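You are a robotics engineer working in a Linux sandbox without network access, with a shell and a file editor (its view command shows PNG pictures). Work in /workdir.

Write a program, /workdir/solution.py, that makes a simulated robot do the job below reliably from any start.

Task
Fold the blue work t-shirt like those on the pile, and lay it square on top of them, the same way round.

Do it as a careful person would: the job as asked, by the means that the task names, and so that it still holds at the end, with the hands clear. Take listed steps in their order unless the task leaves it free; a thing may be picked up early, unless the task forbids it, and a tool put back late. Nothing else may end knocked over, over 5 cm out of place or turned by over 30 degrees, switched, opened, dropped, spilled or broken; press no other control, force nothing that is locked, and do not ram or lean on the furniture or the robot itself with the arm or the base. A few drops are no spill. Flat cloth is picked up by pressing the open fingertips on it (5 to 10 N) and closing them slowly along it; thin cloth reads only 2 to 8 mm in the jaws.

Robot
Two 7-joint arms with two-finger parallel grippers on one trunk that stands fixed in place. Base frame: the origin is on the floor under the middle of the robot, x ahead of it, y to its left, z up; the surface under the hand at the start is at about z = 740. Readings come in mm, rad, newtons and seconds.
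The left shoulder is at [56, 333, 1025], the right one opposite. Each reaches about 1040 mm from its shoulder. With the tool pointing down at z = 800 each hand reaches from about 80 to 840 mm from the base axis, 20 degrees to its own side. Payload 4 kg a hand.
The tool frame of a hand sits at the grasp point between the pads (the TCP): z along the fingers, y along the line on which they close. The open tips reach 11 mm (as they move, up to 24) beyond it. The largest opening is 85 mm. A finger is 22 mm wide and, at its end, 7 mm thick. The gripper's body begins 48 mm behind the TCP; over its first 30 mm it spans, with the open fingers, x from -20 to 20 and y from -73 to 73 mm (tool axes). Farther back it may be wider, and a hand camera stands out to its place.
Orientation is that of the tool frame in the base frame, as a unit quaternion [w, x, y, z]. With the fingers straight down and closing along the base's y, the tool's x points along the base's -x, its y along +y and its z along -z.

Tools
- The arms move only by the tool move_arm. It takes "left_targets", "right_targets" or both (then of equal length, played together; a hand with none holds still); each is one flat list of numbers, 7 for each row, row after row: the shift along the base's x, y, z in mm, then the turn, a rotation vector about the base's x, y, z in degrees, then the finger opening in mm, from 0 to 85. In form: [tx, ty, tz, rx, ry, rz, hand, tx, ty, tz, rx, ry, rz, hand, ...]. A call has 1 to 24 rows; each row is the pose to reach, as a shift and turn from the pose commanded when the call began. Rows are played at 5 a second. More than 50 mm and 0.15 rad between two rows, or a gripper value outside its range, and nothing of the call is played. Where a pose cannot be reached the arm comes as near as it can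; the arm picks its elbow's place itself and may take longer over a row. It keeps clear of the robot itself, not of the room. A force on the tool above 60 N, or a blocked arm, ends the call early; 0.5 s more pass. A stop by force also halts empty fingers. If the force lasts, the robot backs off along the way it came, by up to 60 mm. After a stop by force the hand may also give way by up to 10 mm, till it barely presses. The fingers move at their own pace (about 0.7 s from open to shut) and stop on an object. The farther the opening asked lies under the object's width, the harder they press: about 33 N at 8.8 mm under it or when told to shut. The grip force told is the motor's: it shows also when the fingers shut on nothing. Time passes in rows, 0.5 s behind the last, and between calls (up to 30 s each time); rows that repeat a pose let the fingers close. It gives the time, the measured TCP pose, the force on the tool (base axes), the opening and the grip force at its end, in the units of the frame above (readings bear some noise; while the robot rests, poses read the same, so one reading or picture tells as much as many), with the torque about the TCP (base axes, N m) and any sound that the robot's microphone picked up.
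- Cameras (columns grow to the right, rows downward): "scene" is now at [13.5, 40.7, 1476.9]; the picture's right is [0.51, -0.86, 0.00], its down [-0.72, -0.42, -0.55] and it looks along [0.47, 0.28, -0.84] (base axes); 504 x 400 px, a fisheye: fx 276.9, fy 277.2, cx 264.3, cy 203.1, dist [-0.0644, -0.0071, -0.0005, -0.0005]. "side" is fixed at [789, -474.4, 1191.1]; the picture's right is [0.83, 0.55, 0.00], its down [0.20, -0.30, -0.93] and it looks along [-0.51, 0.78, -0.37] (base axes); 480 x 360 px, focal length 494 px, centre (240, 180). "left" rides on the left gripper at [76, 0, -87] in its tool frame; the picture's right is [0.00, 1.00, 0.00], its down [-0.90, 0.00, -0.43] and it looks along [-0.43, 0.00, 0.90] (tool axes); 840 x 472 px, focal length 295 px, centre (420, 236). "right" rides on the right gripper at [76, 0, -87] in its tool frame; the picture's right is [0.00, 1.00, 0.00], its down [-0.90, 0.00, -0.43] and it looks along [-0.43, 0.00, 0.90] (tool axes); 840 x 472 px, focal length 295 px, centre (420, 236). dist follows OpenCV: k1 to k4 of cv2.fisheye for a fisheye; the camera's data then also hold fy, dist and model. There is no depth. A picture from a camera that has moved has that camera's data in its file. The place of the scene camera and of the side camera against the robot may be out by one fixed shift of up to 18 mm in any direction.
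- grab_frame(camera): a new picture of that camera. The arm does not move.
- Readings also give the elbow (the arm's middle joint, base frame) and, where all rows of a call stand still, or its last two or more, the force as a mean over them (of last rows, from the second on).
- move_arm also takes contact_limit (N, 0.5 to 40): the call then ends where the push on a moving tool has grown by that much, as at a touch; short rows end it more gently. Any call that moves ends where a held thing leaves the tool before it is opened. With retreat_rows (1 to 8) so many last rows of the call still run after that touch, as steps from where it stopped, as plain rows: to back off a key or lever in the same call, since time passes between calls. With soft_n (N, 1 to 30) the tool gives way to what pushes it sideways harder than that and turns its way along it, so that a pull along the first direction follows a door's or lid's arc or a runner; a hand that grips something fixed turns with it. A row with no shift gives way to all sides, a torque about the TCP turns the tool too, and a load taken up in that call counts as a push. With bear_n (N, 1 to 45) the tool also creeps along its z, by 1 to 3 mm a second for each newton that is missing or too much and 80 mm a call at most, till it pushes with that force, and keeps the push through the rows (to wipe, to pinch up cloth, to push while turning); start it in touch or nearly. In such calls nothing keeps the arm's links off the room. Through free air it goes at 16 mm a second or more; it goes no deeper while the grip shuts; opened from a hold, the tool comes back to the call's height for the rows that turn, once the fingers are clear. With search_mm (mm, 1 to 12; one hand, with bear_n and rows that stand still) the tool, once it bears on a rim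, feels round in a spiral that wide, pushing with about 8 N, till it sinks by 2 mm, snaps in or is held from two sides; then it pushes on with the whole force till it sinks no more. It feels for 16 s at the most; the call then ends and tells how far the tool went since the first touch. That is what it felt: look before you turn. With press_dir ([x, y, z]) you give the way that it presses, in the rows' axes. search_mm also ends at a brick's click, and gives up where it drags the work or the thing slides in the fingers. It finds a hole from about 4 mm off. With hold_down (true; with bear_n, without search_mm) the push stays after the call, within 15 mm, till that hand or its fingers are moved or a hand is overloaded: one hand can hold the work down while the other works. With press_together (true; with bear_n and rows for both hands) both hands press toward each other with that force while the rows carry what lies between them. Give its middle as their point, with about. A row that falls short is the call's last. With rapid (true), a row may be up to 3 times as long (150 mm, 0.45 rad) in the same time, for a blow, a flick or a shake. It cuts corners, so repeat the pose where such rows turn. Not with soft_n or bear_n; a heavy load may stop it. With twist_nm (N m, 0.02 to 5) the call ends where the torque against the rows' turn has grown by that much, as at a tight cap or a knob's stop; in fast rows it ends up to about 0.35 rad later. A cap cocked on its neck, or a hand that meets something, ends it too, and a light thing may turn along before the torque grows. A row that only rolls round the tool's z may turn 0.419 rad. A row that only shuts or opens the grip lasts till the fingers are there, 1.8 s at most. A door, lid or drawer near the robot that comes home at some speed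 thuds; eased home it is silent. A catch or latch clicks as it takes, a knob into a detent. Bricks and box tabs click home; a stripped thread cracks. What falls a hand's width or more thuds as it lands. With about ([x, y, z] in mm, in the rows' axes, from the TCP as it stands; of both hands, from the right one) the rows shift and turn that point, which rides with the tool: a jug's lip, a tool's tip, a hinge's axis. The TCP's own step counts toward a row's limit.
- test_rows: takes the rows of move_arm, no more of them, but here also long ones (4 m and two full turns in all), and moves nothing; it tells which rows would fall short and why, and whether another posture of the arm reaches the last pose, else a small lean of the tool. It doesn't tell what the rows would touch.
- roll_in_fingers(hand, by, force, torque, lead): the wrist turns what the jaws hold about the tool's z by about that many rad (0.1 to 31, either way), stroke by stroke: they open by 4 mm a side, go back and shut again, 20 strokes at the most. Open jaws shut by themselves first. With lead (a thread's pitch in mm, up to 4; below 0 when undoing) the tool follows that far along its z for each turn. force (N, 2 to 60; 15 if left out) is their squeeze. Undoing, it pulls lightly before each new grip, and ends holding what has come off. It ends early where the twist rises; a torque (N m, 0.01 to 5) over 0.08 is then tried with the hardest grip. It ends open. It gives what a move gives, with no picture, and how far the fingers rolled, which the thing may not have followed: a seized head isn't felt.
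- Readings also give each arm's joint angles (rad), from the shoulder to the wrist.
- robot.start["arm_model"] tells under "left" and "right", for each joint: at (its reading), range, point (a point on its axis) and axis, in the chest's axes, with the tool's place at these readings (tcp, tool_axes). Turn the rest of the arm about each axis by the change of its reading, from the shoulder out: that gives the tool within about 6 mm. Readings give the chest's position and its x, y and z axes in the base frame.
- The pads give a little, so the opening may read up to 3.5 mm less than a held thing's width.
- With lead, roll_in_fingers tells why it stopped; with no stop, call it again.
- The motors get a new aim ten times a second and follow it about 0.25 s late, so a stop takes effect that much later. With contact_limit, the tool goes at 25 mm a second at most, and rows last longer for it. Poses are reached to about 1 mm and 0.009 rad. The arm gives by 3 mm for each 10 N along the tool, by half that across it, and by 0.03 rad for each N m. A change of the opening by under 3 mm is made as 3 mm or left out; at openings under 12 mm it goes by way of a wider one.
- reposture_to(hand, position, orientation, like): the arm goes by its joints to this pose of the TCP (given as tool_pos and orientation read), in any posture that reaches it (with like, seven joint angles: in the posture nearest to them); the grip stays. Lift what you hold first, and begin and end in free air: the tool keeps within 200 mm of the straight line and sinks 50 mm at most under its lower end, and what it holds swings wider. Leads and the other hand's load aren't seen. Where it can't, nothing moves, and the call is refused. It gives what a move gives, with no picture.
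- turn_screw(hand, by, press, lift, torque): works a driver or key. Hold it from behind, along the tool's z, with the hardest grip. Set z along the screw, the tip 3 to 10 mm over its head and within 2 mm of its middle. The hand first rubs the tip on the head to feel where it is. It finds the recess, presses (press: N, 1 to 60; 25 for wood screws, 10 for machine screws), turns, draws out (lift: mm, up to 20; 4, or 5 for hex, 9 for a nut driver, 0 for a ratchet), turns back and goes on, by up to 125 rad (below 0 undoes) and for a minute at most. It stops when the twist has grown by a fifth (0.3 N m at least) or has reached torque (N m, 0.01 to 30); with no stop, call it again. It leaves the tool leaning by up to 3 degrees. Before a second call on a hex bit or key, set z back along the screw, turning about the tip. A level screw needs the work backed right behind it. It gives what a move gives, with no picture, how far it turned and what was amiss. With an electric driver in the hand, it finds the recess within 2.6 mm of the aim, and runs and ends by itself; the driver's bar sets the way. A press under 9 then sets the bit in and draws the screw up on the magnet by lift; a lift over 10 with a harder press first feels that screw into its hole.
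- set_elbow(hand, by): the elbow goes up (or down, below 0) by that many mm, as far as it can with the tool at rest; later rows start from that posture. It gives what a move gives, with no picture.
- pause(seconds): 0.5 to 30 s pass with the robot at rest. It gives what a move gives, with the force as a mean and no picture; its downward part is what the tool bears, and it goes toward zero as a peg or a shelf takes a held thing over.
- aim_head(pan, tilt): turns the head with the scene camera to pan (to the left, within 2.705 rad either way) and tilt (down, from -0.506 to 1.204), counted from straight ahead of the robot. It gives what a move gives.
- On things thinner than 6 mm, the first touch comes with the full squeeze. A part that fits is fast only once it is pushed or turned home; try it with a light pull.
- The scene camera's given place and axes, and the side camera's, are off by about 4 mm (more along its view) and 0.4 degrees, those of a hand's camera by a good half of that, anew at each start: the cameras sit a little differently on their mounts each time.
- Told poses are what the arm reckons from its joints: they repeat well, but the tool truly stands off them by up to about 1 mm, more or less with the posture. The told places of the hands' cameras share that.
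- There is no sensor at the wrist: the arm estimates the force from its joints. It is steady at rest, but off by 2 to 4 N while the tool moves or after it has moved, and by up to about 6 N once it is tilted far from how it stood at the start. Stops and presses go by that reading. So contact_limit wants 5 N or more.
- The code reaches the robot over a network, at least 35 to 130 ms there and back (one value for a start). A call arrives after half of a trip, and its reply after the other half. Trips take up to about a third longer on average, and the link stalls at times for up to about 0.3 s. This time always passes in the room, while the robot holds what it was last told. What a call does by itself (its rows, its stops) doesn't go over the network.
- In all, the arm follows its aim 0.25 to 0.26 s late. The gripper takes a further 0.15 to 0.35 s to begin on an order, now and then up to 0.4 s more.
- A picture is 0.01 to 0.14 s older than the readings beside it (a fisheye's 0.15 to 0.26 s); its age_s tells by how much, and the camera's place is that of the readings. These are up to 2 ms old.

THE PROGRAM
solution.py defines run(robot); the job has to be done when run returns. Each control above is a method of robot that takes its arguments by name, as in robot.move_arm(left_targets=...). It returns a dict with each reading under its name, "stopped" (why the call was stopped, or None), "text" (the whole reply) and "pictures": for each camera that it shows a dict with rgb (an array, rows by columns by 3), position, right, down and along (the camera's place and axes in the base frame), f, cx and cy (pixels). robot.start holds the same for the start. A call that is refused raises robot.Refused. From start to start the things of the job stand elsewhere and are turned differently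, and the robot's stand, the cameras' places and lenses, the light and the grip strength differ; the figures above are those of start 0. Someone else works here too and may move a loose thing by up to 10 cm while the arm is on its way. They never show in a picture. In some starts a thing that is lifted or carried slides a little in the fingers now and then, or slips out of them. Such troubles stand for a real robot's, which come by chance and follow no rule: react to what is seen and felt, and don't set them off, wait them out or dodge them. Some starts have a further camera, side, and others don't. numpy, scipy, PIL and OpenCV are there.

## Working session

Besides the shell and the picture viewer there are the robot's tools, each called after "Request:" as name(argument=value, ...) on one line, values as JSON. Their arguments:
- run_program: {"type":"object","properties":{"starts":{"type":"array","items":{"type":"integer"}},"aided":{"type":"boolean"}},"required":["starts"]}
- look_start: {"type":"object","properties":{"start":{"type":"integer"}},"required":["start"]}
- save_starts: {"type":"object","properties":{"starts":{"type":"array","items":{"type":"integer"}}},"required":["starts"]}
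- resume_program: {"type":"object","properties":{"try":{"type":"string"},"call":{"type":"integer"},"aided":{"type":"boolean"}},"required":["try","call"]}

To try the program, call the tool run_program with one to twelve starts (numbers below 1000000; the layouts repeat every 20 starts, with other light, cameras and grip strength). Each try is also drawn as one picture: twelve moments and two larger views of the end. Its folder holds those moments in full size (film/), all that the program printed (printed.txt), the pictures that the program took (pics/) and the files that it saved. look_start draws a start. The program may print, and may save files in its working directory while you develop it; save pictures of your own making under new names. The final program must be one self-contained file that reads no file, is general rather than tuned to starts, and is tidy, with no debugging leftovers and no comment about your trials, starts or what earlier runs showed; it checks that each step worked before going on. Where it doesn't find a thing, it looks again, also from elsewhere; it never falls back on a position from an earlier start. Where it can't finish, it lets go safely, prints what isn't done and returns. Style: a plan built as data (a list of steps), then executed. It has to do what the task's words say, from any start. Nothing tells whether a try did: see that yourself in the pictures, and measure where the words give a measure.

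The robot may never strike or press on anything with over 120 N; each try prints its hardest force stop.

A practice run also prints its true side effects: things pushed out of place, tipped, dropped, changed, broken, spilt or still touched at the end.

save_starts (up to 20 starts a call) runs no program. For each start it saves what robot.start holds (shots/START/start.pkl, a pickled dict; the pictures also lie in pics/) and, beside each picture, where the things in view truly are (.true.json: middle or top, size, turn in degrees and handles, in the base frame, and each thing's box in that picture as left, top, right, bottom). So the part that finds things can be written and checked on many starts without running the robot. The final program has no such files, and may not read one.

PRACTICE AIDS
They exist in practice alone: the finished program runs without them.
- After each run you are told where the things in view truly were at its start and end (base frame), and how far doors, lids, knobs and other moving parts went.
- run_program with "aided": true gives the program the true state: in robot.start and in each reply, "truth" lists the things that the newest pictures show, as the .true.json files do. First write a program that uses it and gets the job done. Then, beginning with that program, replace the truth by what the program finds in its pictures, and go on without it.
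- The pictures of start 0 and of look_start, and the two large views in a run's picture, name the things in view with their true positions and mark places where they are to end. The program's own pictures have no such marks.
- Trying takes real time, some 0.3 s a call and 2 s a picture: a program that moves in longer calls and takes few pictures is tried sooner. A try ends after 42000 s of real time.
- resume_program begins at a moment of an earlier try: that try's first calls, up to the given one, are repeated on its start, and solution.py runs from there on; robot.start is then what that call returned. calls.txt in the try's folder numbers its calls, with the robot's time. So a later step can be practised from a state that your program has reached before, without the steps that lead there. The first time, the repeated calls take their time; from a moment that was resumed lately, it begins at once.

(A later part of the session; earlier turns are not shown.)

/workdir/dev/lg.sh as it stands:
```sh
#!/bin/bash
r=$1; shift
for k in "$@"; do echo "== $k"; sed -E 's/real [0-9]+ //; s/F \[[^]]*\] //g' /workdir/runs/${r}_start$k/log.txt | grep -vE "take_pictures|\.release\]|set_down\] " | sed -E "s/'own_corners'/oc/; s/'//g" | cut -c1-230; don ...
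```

View /workdir/v/m.png

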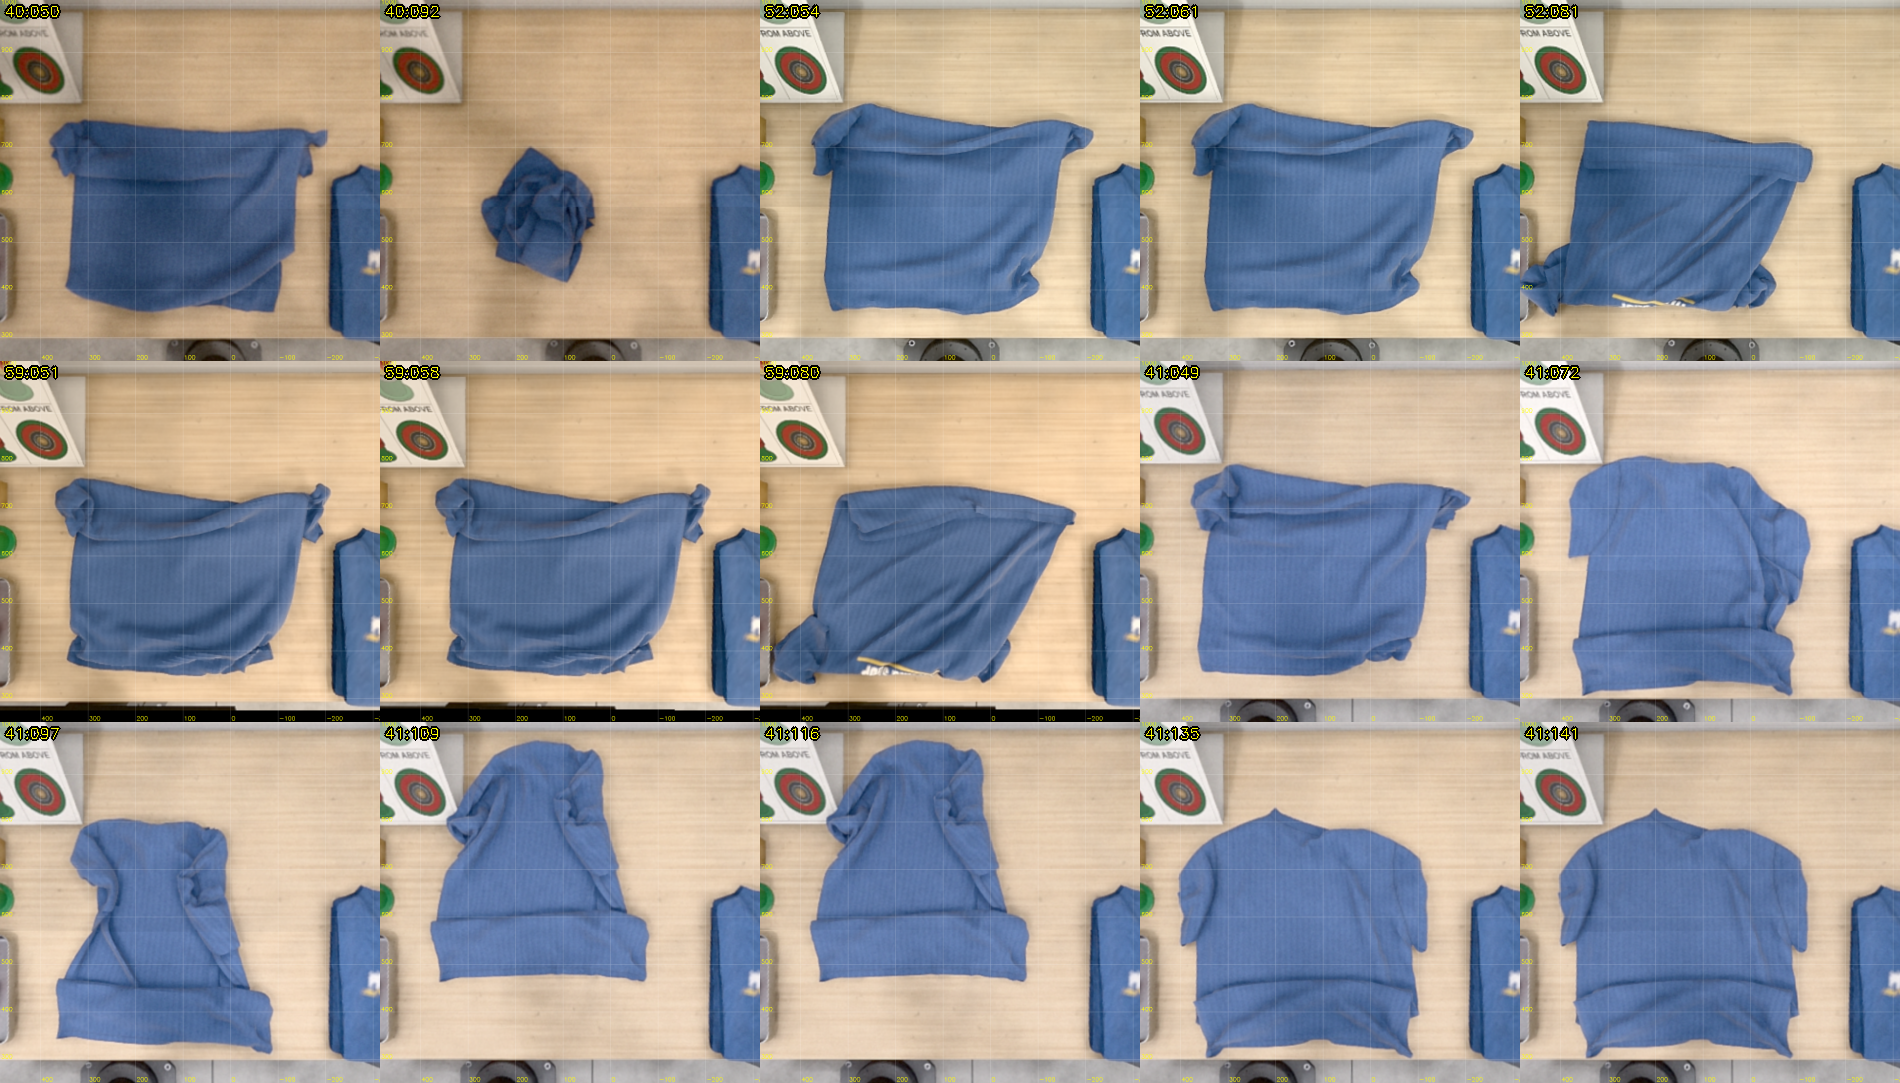

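```bash
cd /workdir && bash dev/lg.sh 018 44 42 | cut -c1-220 | head -220
```

```text
== 44
layout 2 {LONGEST_LAY: 485}
step: find the pile, the shirt and the free table
1 [survey.unwind] t 5.9  | l [389, 606, 1100] lean 0 w 85.1 g 0.2
2 [survey.unwind] t 16.3  | r [378, 13, 1203] lean 10 w 85.1 g 0.0
     truth {centre: [431, -20, 777], top_z: 848, oc: [[344, -82, 742], [418, 11, 742], [317, 70, 741], [397, -86, 741]], neck: [513, 103, 742]} pic 6
9 [set_down.touch_down] t 27.4 TOUCH | r [360, -456, 780] lean 0 w 36.0 g 0.1
10 [survey.feel_height] t 28.1  | r [361, -456, 779] lean 0 w 36.0 g 0.4
     truth {centre: [431, -20, 777], top_z: 848, oc: [[344, -82, 742], [418, 11, 742], [317, 70, 741], [397, -86, 741]], neck: [513, 103, 742]} pic 14
     truth {centre: [431, -20, 777], top_z: 848, oc: [[344, -82, 742], [418, 11, 742], [317, 70, 741], [397, -86, 741]], neck: [513, 103, 742]} pic 18
21 [set_down.touch_down] t 45.6 TOUCH | r [385, 230, 741] lean 0 w 36.3 g 0.6
22 [survey.feel_height] t 46.4  | r [385, 230, 741] lean 0 w 36.0 g 0.5
     truth {centre: [431, -20, 777], top_z: 848, oc: [[344, -82, 742], [418, 11, 742], [317, 70, 741], [397, -86, 741]], neck: [513, 103, 742]} pic 26
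step: open the shirt by its sleeves
31 [set_down.touch_down] t 60.2 TOUCH | l [341, 67, 744] lean 0 w 39.9 g 0.0
32 [set_down.touch_down] t 61.8 TOUCH | r [366, -139, 747] lean 0 w 40.9 g 0.3
33 [open_by_sleeves.pinch] t 63.2  | l [341, 66, 745] lean 0 w 4.3 g 20.2 | r [367, -138, 748] lean 0 w 4.0 g 19.7
34 [run.open_by_sleeves] t 69.4  | l [436, 332, 1065] lean 0 w 4.0 g 19.4 | r [435, -212, 1032] lean 0 w 4.0 g 19.7
35 [run.open_by_sleeves] t 72.5  | l [582, 242, 767] lean 0 w 4.0 g 20.0 | r [591, -220, 827] lean 0 w 4.0 g 19.9
     truth {centre: [529, 18, 755], top_z: 827, oc: [[292, -165, 742], [292, 254, 742], [556, 273, 741], [601, -254, 741]], neck: [560, 76, 741]} pic 41
step: lay it out face down
46 [set_down.touch_down] t 88.5 TOUCH | l [308, 247, 744] lean 3 w 36.0 g 0.7
47 [set_down.touch_down] t 90.1 TOUCH | r [306, -160, 744] lean 0 w 36.3 g 0.5
48 [lay_face_down.pinch] t 95.7  | l [309, 247, 745] lean 3 w 3.3 g 6.0 | r [306, -159, 745] lean 0 w 5.0 g 19.8
49 [lay_face_down.pinch] t 98.4  | l [308, 246, 745] lean 3 w 11.6 g 0.1
50 [lay_face_down.pinch] t 104.0  | l [308, 246, 745] lean 3 w 3.3 g 3.8
51 [lay_face_down.carry] t 110.2  | l [666, 225, 1423] lean 52 w 2.6 g 2.7 | r [666, -181, 1423] lean 53 w 4.3 g 19.8
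53 [lay_face_down.carry] t 115.7  | l [257, 225, 779] lean 12 w 2.3 g 2.6 | r [258, -181, 780] lean 7 w 4.3 g 19.8
54 [lay_face_down.carry] t 116.5  | l [231, 226, 753] lean 17 w 2.6 g 2.8 | r [231, -181, 754] lean 12 w 4.3 g 19.7
     truth {centre: [433, 5, 749], top_z: 791, oc: [[223, -195, 742], [213, 207, 742], [557, 213, 741], [550, -216, 741]], neck: [677, 3, 742]} pic 60
trouble: the collar does not lie open
61 [run.let_go] t 126.7  | l [389, 605, 1097] lean 0 w 40.3 g 0.0 | r [475, -29, 1235] lean 28 w 40.3 g 0.0
62 [run.let_go] t 128.1  | l [389, 605, 1097] lean 0 w 40.3 g 0.0 | r [475, -29, 1235] lean 14 w 39.9 g 0.1
step: lay it out face down
     truth {centre: [433, 5, 749], top_z: 791, oc: [[223, -195, 742], [213, 207, 742], [557, 213, 741], [550, -216, 741]], neck: [677, 3, 742]} pic 66
71 [set_down.touch_down] t 138.4 TOUCH | l [236, 211, 746] lean 12 w 36.0 g 0.4
72 [set_down.touch_down] t 140.1 TOUCH | r [237, -185, 744] lean 8 w 36.3 g 0.2
73 [lay_face_down.pinch] t 145.7  | l [237, 211, 746] lean 12 w 2.6 g 6.2 | r [238, -185, 745] lean 8 w 4.3 g 20.0
74 [lay_face_down.pinch] t 147.3  | l [237, 210, 747] lean 12 w 11.9 g 0.1
75 [lay_face_down.pinch] t 152.9  | l [237, 210, 747] lean 12 w 3.3 g 2.6
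76 [lay_face_down.carry] t 158.3  | l [666, 221, 1424] lean 52 w 3.3 g 2.6 | r [666, -174, 1424] lean 53 w 4.3 g 20.3
78 [lay_face_down.carry] t 159.2  | l [666, 221, 1424] lean 52 w 3.3 g 2.4 | r [666, -174, 1424] lean 53 w 4.3 g 19.5
79 [lay_face_down.carry] t 164.6  | l [283, 220, 806] lean 5 w 3.3 g 2.2 | r [284, -175, 806] lean 1 w 4.3 g 19.7
80 [lay_face_down.carry] t 165.7  | l [231, 220, 754] lean 16 w 3.3 g 2.8 | r [231, -175, 754] lean 11 w 4.3 g 19.9
     truth {centre: [427, 9, 749], top_z: 791, oc: [[218, -180, 742], [218, 190, 742], [551, 205, 741], [524, -175, 741]], neck: [680, -8, 742]} pic 86
step: fold in the sleeves
91 [set_down.touch_down] t 181.7 TOUCH | l [564, 250, 746] lean 0 w 36.3 g 0.1
92 [set_down.touch_down] t 183.4 TOUCH | r [532, -218, 745] lean 1 w 36.3 g 0.1
93 [fold_in.pinch] t 185.8  | l [565, 250, 746] lean 0 w 4.3 g 19.6 | r [533, -217, 746] lean 0 w 5.3 g 19.8
94 [fold_in.fold_over] t 188.9  | l [551, 38, 758] lean 0 w 4.3 g 19.7
97 [fold_sleeves.fold_in] t 193.5  | l [560, 188, 888] lean 0 w 34.3 g 0.1
98 [fold_in.fold_over] t 195.7  | r [539, -75, 759] lean 0 w 5.3 g 20.1
101 [fold_sleeves.fold_in] t 199.2  | r [530, -226, 888] lean 0 w 34.0 g 0.0
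     truth {centre: [436, 1, 753], top_z: 796, oc: [[219, -178, 742], [240, 193, 742], [563, 72, 749], [554, -105, 761]], neck: [683, -6, 742]} pic 105
step: stretch it out
109 [set_down.touch_down] t 211.1 TOUCH | r [635, -6, 734] lean 0 w 85.1 g 0.6
110 [stretch_out.slide] t 214.1  | r [814, -14, 736] lean 21 w 85.5 g 1.0
111 [stretch_out.slide] t 215.9  | r [814, -16, 820] lean 23 w 84.8 g 0.0
     truth {centre: [581, 5, 753], top_z: 796, oc: [[349, -158, 742], [399, 206, 742], [718, 66, 749], [689, -106, 761]], neck: [836, -19, 742]} pic 115
step: fold in the corners of the hem
120 [set_down.touch_down] t 229.9 TOUCH | l [422, 221, 746] lean 0 w 34.3 g 0.1
121 [set_down.touch_down] t 231.6 TOUCH | r [366, -149, 743] lean 1 w 35.6 g 0.1
122 [fold_in.pinch] t 237.1  | l [422, 220, 747] lean 0 w 4.3 g 4.7 | r [367, -148, 744] lean 1 w 5.0 g 20.0
123 [fold_in.pinch] t 238.7  | l [422, 220, 747] lean 0 w 11.6 g 0.0
124 [fold_in.pinch] t 244.3  | l [422, 220, 747] lean 0 w 3.6 g 4.9
125 [fold_in.fold_over] t 246.3  | l [410, 117, 759] lean 0 w 3.3 g 5.4
128 [fold_corners.fold_in] t 250.8  | l [428, 265, 889] lean 0 w 34.3 g 0.0
129 [fold_in.fold_over] t 252.6  | r [377, -57, 759] lean 0 w 4.3 g 19.8
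132 [fold_corners.fold_in] t 256.5  | r [359, -206, 889] lean 0 w 34.3 g 0.0
     truth {centre: [580, 5, 754], top_z: 802, oc: [[353, -57, 754], [397, 144, 752], [718, 66, 749], [689, -106, 761]], neck: [836, -19, 742]} pic 136
step: straighten the sides
141 [set_down.touch_down] t 269.9 TOUCH | l [515, 210, 747] lean 0 w 35.6 g 0.1
142 [set_down.touch_down] t 271.4 TOUCH | r [472, -150, 752] lean 1 w 36.0 g 0.1
143 [straighten_sides.pinch] t 273.7  | l [516, 210, 747] lean 0 w 4.0 g 19.6 | r [472, -149, 753] lean 0 w 7.3 g 12.4
144 [straighten_sides.pinch] t 276.1  | r [472, -148, 755] lean 0 w 12.5 g 0.7
145 [straighten_sides.pinch] t 277.5  | r [472, -148, 756] lean 0 w 5.9 g 11.9
146 [straighten_sides.fold_over] t 280.5  | l [504, 0, 760] lean 0 w 4.0 g 19.8
149 [run.straighten_sides] t 283.9  | l [509, 120, 890] lean 0 w 34.0 g 0.1
150 [straighten_sides.fold_over] t 285.7  | r [476, -84, 760] lean 0 w 5.9 g 11.8
153 [run.straighten_sides] t 290.2  | r [470, -204, 888] lean 0 w 34.0 g 0.1
     truth {centre: [578, -6, 755], top_z: 808, oc: [[352, -66, 751], [388, 103, 774], [717, 67, 749], [686, -106, 761]], neck: [835, -19, 742]} pic 157
161 [set_down.touch_down] t 303.5 TOUCH | r [610, -146, 748] lean 0 w 35.6 g 0.1
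162 [straighten_sides.pinch] t 306.9  | r [610, -145, 746] lean 0 w 5.0 g 19.5
163 [straighten_sides.fold_over] t 308.7  | r [615, -77, 758] lean 0 w 4.3 g 19.6
166 [run.straighten_sides] t 313.6  | r [604, -196, 888] lean 0 w 34.3 g 0.1
     truth {centre: [578, -2, 754], top_z: 808, oc: [[352, -68, 752], [388, 102, 774], [717, 67, 749], [668, -101, 761]], neck: [835, -19, 742]} pic 170
174 [set_down.touch_down] t 325.9 TOUCH | r [478, -123, 751] lean 0 w 36.0 g 0.4
175 [straighten_sides.pinch] t 328.0  | r [477, -122, 751] lean 0 w 6.3 g 13.9
176 [straighten_sides.pinch] t 330.4  | r [477, -121, 753] lean 0 w 11.9 g 0.0
177 [straighten_sides.pinch] t 331.6  | r [477, -121, 753] lean 0 w 5.6 g 19.3
178 [straighten_sides.fold_over] t 333.2  | r [482, -75, 760] lean 0 w 5.6 g 19.8
181 [run.straighten_sides] t 337.6  | r [469, -195, 888] lean 0 w 34.3 g 0.0
     truth {centre: [578, 2, 755], top_z: 808, oc: [[355, -61, 750], [388, 103, 773], [717, 67, 749], [667, -100, 761]], neck: [835, -20, 742]} pic 185
step: fold it in half
190 [set_down.touch_down] t 348.9 TOUCH | l [403, 95, 753] lean 0 w 36.0 g 0.6
191 [set_down.touch_down] t 350.3 TOUCH | r [377, -50, 750] lean 1 w 36.0 g 0.5
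192 [fold_in_half.pinch] t 352.7  | l [403, 95, 748] lean 1 w 4.3 g 19.4 | r [378, -50, 748] lean 1 w 4.0 g 19.4
193 [run.fold_in_half] t 354.1  | l [305, 107, 753] lean 0 w 4.0 g 19.5 | r [277, -39, 753] lean 0 w 4.0 g 19.6
194 [fold_in_half.fold_over] t 357.1  | l [473, 90, 770] lean 0 w 4.3 g 20.7 | r [465, -59, 770] lean 1 w 4.0 g 19.6
     truth {centre: [564, 7, 756], top_z: 818, oc: [[449, -83, 793], [463, 98, 805], [707, 68, 749], [655, -99, 761]], neck: [824, -20, 742]} pic 200
step: turn it on the table
205 [set_down.touch_down] t 372.9 TOUCH | l [512, 102, 746] lean 0 w 40.3 g 0.2
206 [set_down.touch_down] t 374.8 TOUCH | r [698, -102, 746] lean 0 w 39.9 g 0.6
207 [turn_collar_right.slide] t 379.1  | l [537, 79, 745] lean 0 w 40.3 g 0.2 | r [357, -135, 746] lean 0 w 39.9 g 0.5
208 [turn_collar_right.slide] t 380.2  | l [536, 78, 833] lean 0 w 40.3 g 0.1 | r [357, -134, 833] lean 0 w 39.6 g 0.1
     truth {centre: [444, 4, 756], top_z: 816, oc: [[337, 63, 798], [513, 125, 810], [540, -117, 749], [358, -97, 761]], neck: [466, -242, 742]} pic 212
step: bring the pile within reach
step: lay the shirt on the pile
217 [set_down.touch_down] t 394.2 TOUCH | l [310, 151, 745] lean 0 w 46.5 g 0.6
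218 [set_down.touch_down] t 396.3 TOUCH | r [537, 187, 744] lean 0 w 46.5 g 0.7
219 [lay_on_pile.pinch] t 398.3  | l [310, 151, 746] lean 1 w 2.3 g 19.0 | r [538, 186, 746] lean 1 w 2.3 g 20.0
220 [lay_on_pile.carry] t 403.8  | l [404, -114, 1247] lean 19 w 2.0 g 18.9 | r [602, -230, 1245] lean 19 w 2.3 g 20.0
221 [lay_on_pile.carry] t 408.0  | l [624, -328, 1234] lean 58 w 2.3 g 19.7 | r [633, -558, 1232] lean 25 w 2.3 g 19.6
223 [lay_on_pile.carry] t 412.7  | l [181, -345, 807] lean 0 w 2.3 g 19.2 | r [173, -575, 790] lean 2 w 2.6 g 19.8 left hand out of reach, approached as far as the arm can: row 20 (row 20: the arm would meet the robots b
trouble: an arm did not get through (60 mm short)
226 [run.let_go] t 417.1  | l [182, -345, 837] lean 0 w 40.3 g 0.1 | r [173, -575, 834] lean 0 w 39.6 g 0.0
227 [run.let_go] t 417.9  | l [181, -345, 842] lean 0 w 40.3 g 0.0 | r [174, -575, 862] lean 0 w 39.6 g 0.1 left hand out of reach, approached as far as the arm can: row 1 (row 1: the arm would meet the other arm; short 
step: lay the shirt on the pile
trouble: an arm did not get through (1008 mm short)
229 [run.let_go] t 419.5  | l [182, -345, 842] lean 0 w 40.3 g 0.0 | r [174, -575, 861] lean 0 w 39.6 g 0.1
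230 [run.let_go] t 422.6  | l [181, -345, 862] lean 1 w 40.3 g 0.0 | r [173, -575, 861] lean 0 w 39.6 g 0.1
not done: lay the shirt on the pile; put the pile back in its place
== 42
layout 5 None
step: find the pile, the shirt and the free table
1 [survey.unwind] t 6.0  | l [389, 607, 1100] lean 0 w 85.2 g 0.1
2 [survey.unwind] t 16.4  | r [377, -98, 1203] lean 10 w 85.2 g 0.0
     truth {centre: [539, -83, 777], top_z: 848, oc: [[453, -147, 742], [525, -53, 742], [421, 4, 741], [506, -150, 741]], neck: [617, 43, 742]} pic 6
9 [set_down.touch_down] t 27.4 TOUCH | r [406, -504, 780] lean 0 w 36.4 g 0.0
10 [survey.feel_height] t 28.2  | r [406, -504, 778] lean 0 w 36.4 g 0.3
     truth {centre: [539, -83, 777], top_z: 848, oc: [[453, -147, 742], [525, -53, 742], [421, 4, 741], [506, -150, 741]], neck: [617, 43, 742]} pic 14
     truth {centre: [539, -83, 777], top_z: 848, oc: [[453, -147, 742], [525, -53, 742], [421, 4, 741], [506, -150, 741]], neck: [617, 43, 742]} pic 18
21 [set_down.touch_down] t 43.7 TOUCH | r [383, 160, 741] lean 0 w 36.4 g 0.0
22 [survey.feel_height] t 44.4  | r [383, 160, 741] lean 0 w 36.8 g 1.0
     truth {centre: [539, -83, 777], top_z: 848, oc: [[453, -147, 742], [525, -53, 742], [421, 4, 741], [506, -150, 741]], neck: [617, 43, 742]} pic 26
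step: open the shirt by its sleeves
31 [set_down.touch_down] t 57.3 TOUCH | l [438, 4, 744] lean 0 w 40.0 g 0.4
32 [set_down.touch_down] t 59.0 TOUCH | r [471, -202, 744] lean 0 w 39.6 g 0.3
33 [open_by_sleeves.pinch] t 64.5  | l [439, 2, 745] lean 1 w 4.4 g 13.1 | r [472, -201, 745] lean 1 w 4.0 g 11.8
34 [open_by_sleeves.pinch] t 66.7  | l [439, 2, 746] lean 1 w 12.4 g 0.0 | r [472, -201, 746] lean 1 w 12.0 g 0.1
35 [open_by_sleeves.pinch] t 72.2  | l [439, 2, 746] lean 1 w 4.8 g 7.3 | r [472, -201, 746] lean 1 w 4.4 g 8.8
36 [run.open_by_sleeves] t 78.4  | l [444, 287, 1092] lean 1 w 4.8 g 7.6 | r [445, -263, 1057] lean 1 w 4.4 g 9.0
37 [run.open_by_sleeves] t 81.8  | l [623, 188, 765] lean 1 w 4.8 g 7.2 | r [634, -277, 825] lean 1 w 4.0 g 8.7
     truth {centre: [572, -41, 755], top_z: 811, oc: [[339, -235, 741], [330, 202, 755], [614, 195, 747], [636, -307, 741]], neck: [613, 15, 742]} pic 43
step: lay it out face down
48 [set_down.touch_down] t 97.3 TOUCH | l [340, 189, 743] lean 0 w 36.8 g 0.1
49 [set_down.touch_down] t 98.8 TOUCH | r [345, -221, 744] lean 1 w 36.8 g 0.6
50 [lay_face_down.pinch] t 104.4  | l [340, 189, 745] lean 0 w 2.8 g 10.2 | r [346, -221, 745] lean 1 w 5.6 g 7.1
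51 [lay_face_down.pinch] t 107.2  | l [340, 188, 745] lean 0 w 12.0 g 0.1 | r [345, -220, 746] lean 1 w 12.0 g 0.1
52 [lay_face_down.pinch] t 112.8  | l [340, 188, 745] lean 0 w 2.4 g 6.3 | r [346, -220, 746] lean 1 w 4.4 g 9.2
53 [lay_face_down.carry] t 118.4  | l [913, 59, 1423] lean 88 w 2.4 g 5.9 | r [885, -345, 1423] lean 75 w 4.4 g 9.0
55 [lay_face_down.carry] t 119.8  | l [914, 60, 1423] lean 88 w 2.4 g 6.0 | r [885, -345, 1423] lean 75 w 4.4 g 8.8
57 [lay_face_down.carry] t 125.6  | l [338, 101, 804] lean 0 w 2.4 g 6.1 | r [309, -304, 804] lean 5 w 4.0 g 7.9
58 [lay_face_down.carry] t 126.7  | l [288, 105, 754] lean 0 w 2.4 g 5.4 | r [259, -301, 754] lean 17 w 4.0 g 8.1
     truth {centre: [604, -129, 746], top_z: 772, oc: [[238, -318, 740], [303, 106, 742], [775, 69, 741], [736, -351, 741]], neck: [902, -152, 742]} pic 64
step: fold in the sleeves
69 [set_down.touch_down] t 144.2 TOUCH | l [779, 101, 746] lean 8 w 34.4 g 0.6
70 [set_down.touch_down] t 145.8 TOUCH | r [714, -390, 745] lean 0 w 36.4 g 0.1
71 [fold_in.pinch] t 151.4  | l [781, 100, 747] lean 8 w 6.4 g 5.2 | r [715, -389, 746] lean 0 w 5.2 g 41.7
72 [fold_in.pinch] t 154.2  | l [781, 100, 747] lean 7 w 12.0 g 0.2
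73 [fold_in.pinch] t 155.6  | l [781, 100, 748] lean 8 w 4.4 g 42.0
74 [fold_in.fold_over] t 158.6  | l [762, -99, 755] lean 22 w 4.4 g 41.8
77 [fold_sleeves.fold_in] t 162.1  | l [773, 50, 883] lean 16 w 34.4 g 0.1
78 [fold_in.fold_over] t 165.1  | r [729, -193, 756] lean 0 w 5.2 g 41.7
81 [fold_sleeves.fold_in] t 168.9  | r [716, -343, 885] lean 0 w 34.0 g 0.0
     truth {centre: [615, -131, 751], top_z: 795, oc: [[253, -341, 742], [315, 112, 742], [792, -66, 753], [760, -206, 757]], neck: [905, -152, 742]} pic 85
step: stretch it out
step: fold in the corners of the hem
90 [set_down.touch_down] t 184.2 TOUCH | l [329, 104, 744] lean 0 w 34.4 g 0.0
91 [set_down.touch_down] t 185.7 TOUCH | r [270, -319, 745] lean 12 w 36.4 g 0.2
92 [fold_in.pinch] t 191.3  | l [330, 102, 745] lean 0 w 5.6 g 5.8 | r [270, -318, 746] lean 12 w 5.2 g 8.3
93 [fold_in.pinch] t 194.2  | l [330, 101, 745] lean 0 w 12.4 g 0.0 | r [270, -319, 747] lean 12 w 12.0 g 0.2
94 [fold_in.pinch] t 199.8  | l [330, 102, 745] lean 0 w 3.2 g 41.8 | r [270, -319, 747] lean 12 w 3.6 g 9.9
95 [fold_in.fold_over] t 201.9  | l [318, -42, 757] lean 1 w 3.6 g 42.0
98 [fold_corners.fold_in] t 206.0  | l [330, 107, 887] lean 0 w 34.4 g 0.0
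99 [fold_in.fold_over] t 208.3  | r [282, -165, 757] lean 3 w 3.6 g 9.5
102 [fold_corners.fold_in] t 212.2  | r [270, -315, 888] lean 3 w 34.4 g 0.1
     truth {centre: [614, -132, 752], top_z: 795, oc: [[263, -186, 754], [313, -67, 748], [792, -66, 753], [759, -206, 757]], neck: [905, -152, 742]} pic 106
step: straighten the sides
111 [set_down.touch_down] t 226.8 TOUCH | l [567, 11, 748] lean 0 w 34.4 g 0.0
112 [set_down.touch_down] t 228.4 TOUCH | r [483, -252, 745] lean 0 w 36.0 g 0.3
113 [straighten_sides.pinch] t 233.9  | l [568, 10, 747] lean 1 w 4.0 g 41.4 | r [484, -252, 746] lean 0 w 6.8 g 9.8
114 [straighten_sides.pinch] t 237.1  | r [484, -253, 748] lean 0 w 12.4 g 0.1
115 [straighten_sides.pinch] t 238.7  | r [484, -253, 748] lean 0 w 4.8 g 42.1
116 [straighten_sides.fold_over] t 240.8  | l [563, -26, 756] lean 0 w 4.0 g 41.6
119 [run.straighten_sides] t 244.5  | l [573, 93, 885] lean 0 w 34.0 g 0.0
120 [straighten_sides.fold_over] t 246.1  | r [487, -207, 758] lean 0 w 4.8 g 41.7
123 [run.straighten_sides] t 249.8  | r [476, -327, 889] lean 0 w 34.0 g 0.0
     truth {centre: [613, -131, 752], top_z: 797, oc: [[269, -189, 756], [314, -68, 748], [792, -67, 754], [754, -209, 757]], neck: [904, -155, 742]} pic 127
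step: fold it in half
132 [set_down.touch_down] t 264.4 TOUCH | l [310, -9, 745] lean 0 w 35.6 g 0.6
133 [set_down.touch_down] t 265.9 TOUCH | r [293, -201, 747] lean 3 w 36.0 g 0.2
134 [fold_in_half.pinch] t 271.5  | l [312, -10, 746] lean 0 w 2.8 g 12.6 | r [293, -201, 748] lean 3 w 3.2 g 12.3
135 [fold_in_half.pinch] t 274.1  | l [312, -10, 747] lean 0 w 12.0 g 0.0 | r [293, -200, 749] lean 3 w 12.0 g 0.0
136 [fold_in_half.pinch] t 279.7  | l [312, -10, 747] lean 0 w 2.8 g 15.9 | r [293, -200, 749] lean 3 w 2.8 g 5.5
137 [run.fold_in_half] t 280.9  | l [246, -3, 752] lean 0 w 2.8 g 15.9 | r [230, -197, 753] lean 14 w 2.8 g 5.0
138 [fold_in_half.fold_over] t 286.3  | l [722, -43, 768] lean 11 w 2.8 g 15.0 | r [707, -237, 769] lean 0 w 2.8 g 5.7
     truth {centre: [651, -140, 755], top_z: 804, oc: [[703, -236, 785], [731, -97, 776], [746, -59, 750], [717, -208, 757]], neck: [869, -155, 742]} pic 144
step: turn it on the table
149 [set_down.touch_down] t 305.0 TOUCH | l [569, -43, 753] lean 0 w 40.0 g 0.4
150 [set_down.touch_down] t 306.9 TOUCH | r [774, -230, 748] lean 5 w 40.8 g 0.2
151 [turn_collar_right.slide] t 311.1  | l [581, 11, 750] lean 0 w 40.0 g 0.2 | r [400, -203, 746] lean 0 w 40.8 g 0.9
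152 [turn_collar_right.slide] t 312.2  | l [579, 9, 836] lean 0 w 40.0 g 0.0 | r [399, -203, 833] lean 0 w 40.8 g 0.2
     truth {centre: [488, -81, 754], top_z: 804, oc: [[399, -149, 785], [540, -151, 775], [579, -168, 750], [424, -152, 757]], neck: [485, -295, 742]} pic 156
step: bring the pile within reach
step: lay the shirt on the pile
161 [set_down.touch_down] t 326.9 TOUCH | l [379, 74, 749] lean 0 w 46.0 g 0.1
162 [set_down.touch_down] t 328.9 TOUCH | r [594, 81, 751] lean 0 w 46.0 g 0.4
163 [lay_on_pile.pinch] t 330.7  | l [379, 73, 751] lean 1 w 6.4 g 41.7 | r [595, 81, 752] lean 0 w 2.0 g 41.7
164 [lay_on_pile.carry] t 337.0  | l [483, -226, 1199] lean 31 w 5.6 g 42.0 | r [626, -382, 1197] lean 14 w 2.0 g 42.4
165 [lay_on_pile.carry] t 341.1  | l [651, -392, 1187] lean 65 w 5.2 g 42.3 | r [651, -606, 1186] lean 24 w 2.0 g 42.0
167 [lay_on_pile.carry] t 345.4  | l [237, -395, 793] lean 9 w 5.2 g 42.2 | r [237, -609, 789] lean 0 w 2.0 g 42.2
     truth {centre: [414, -501, 789], top_z: 822, oc: [[456, -380, 786], [458, -647, 775], [557, -661, 758], [501, -424, 782]], neck: [626, -447, 756]} pic 173
step: put the pile back in its place
done
```

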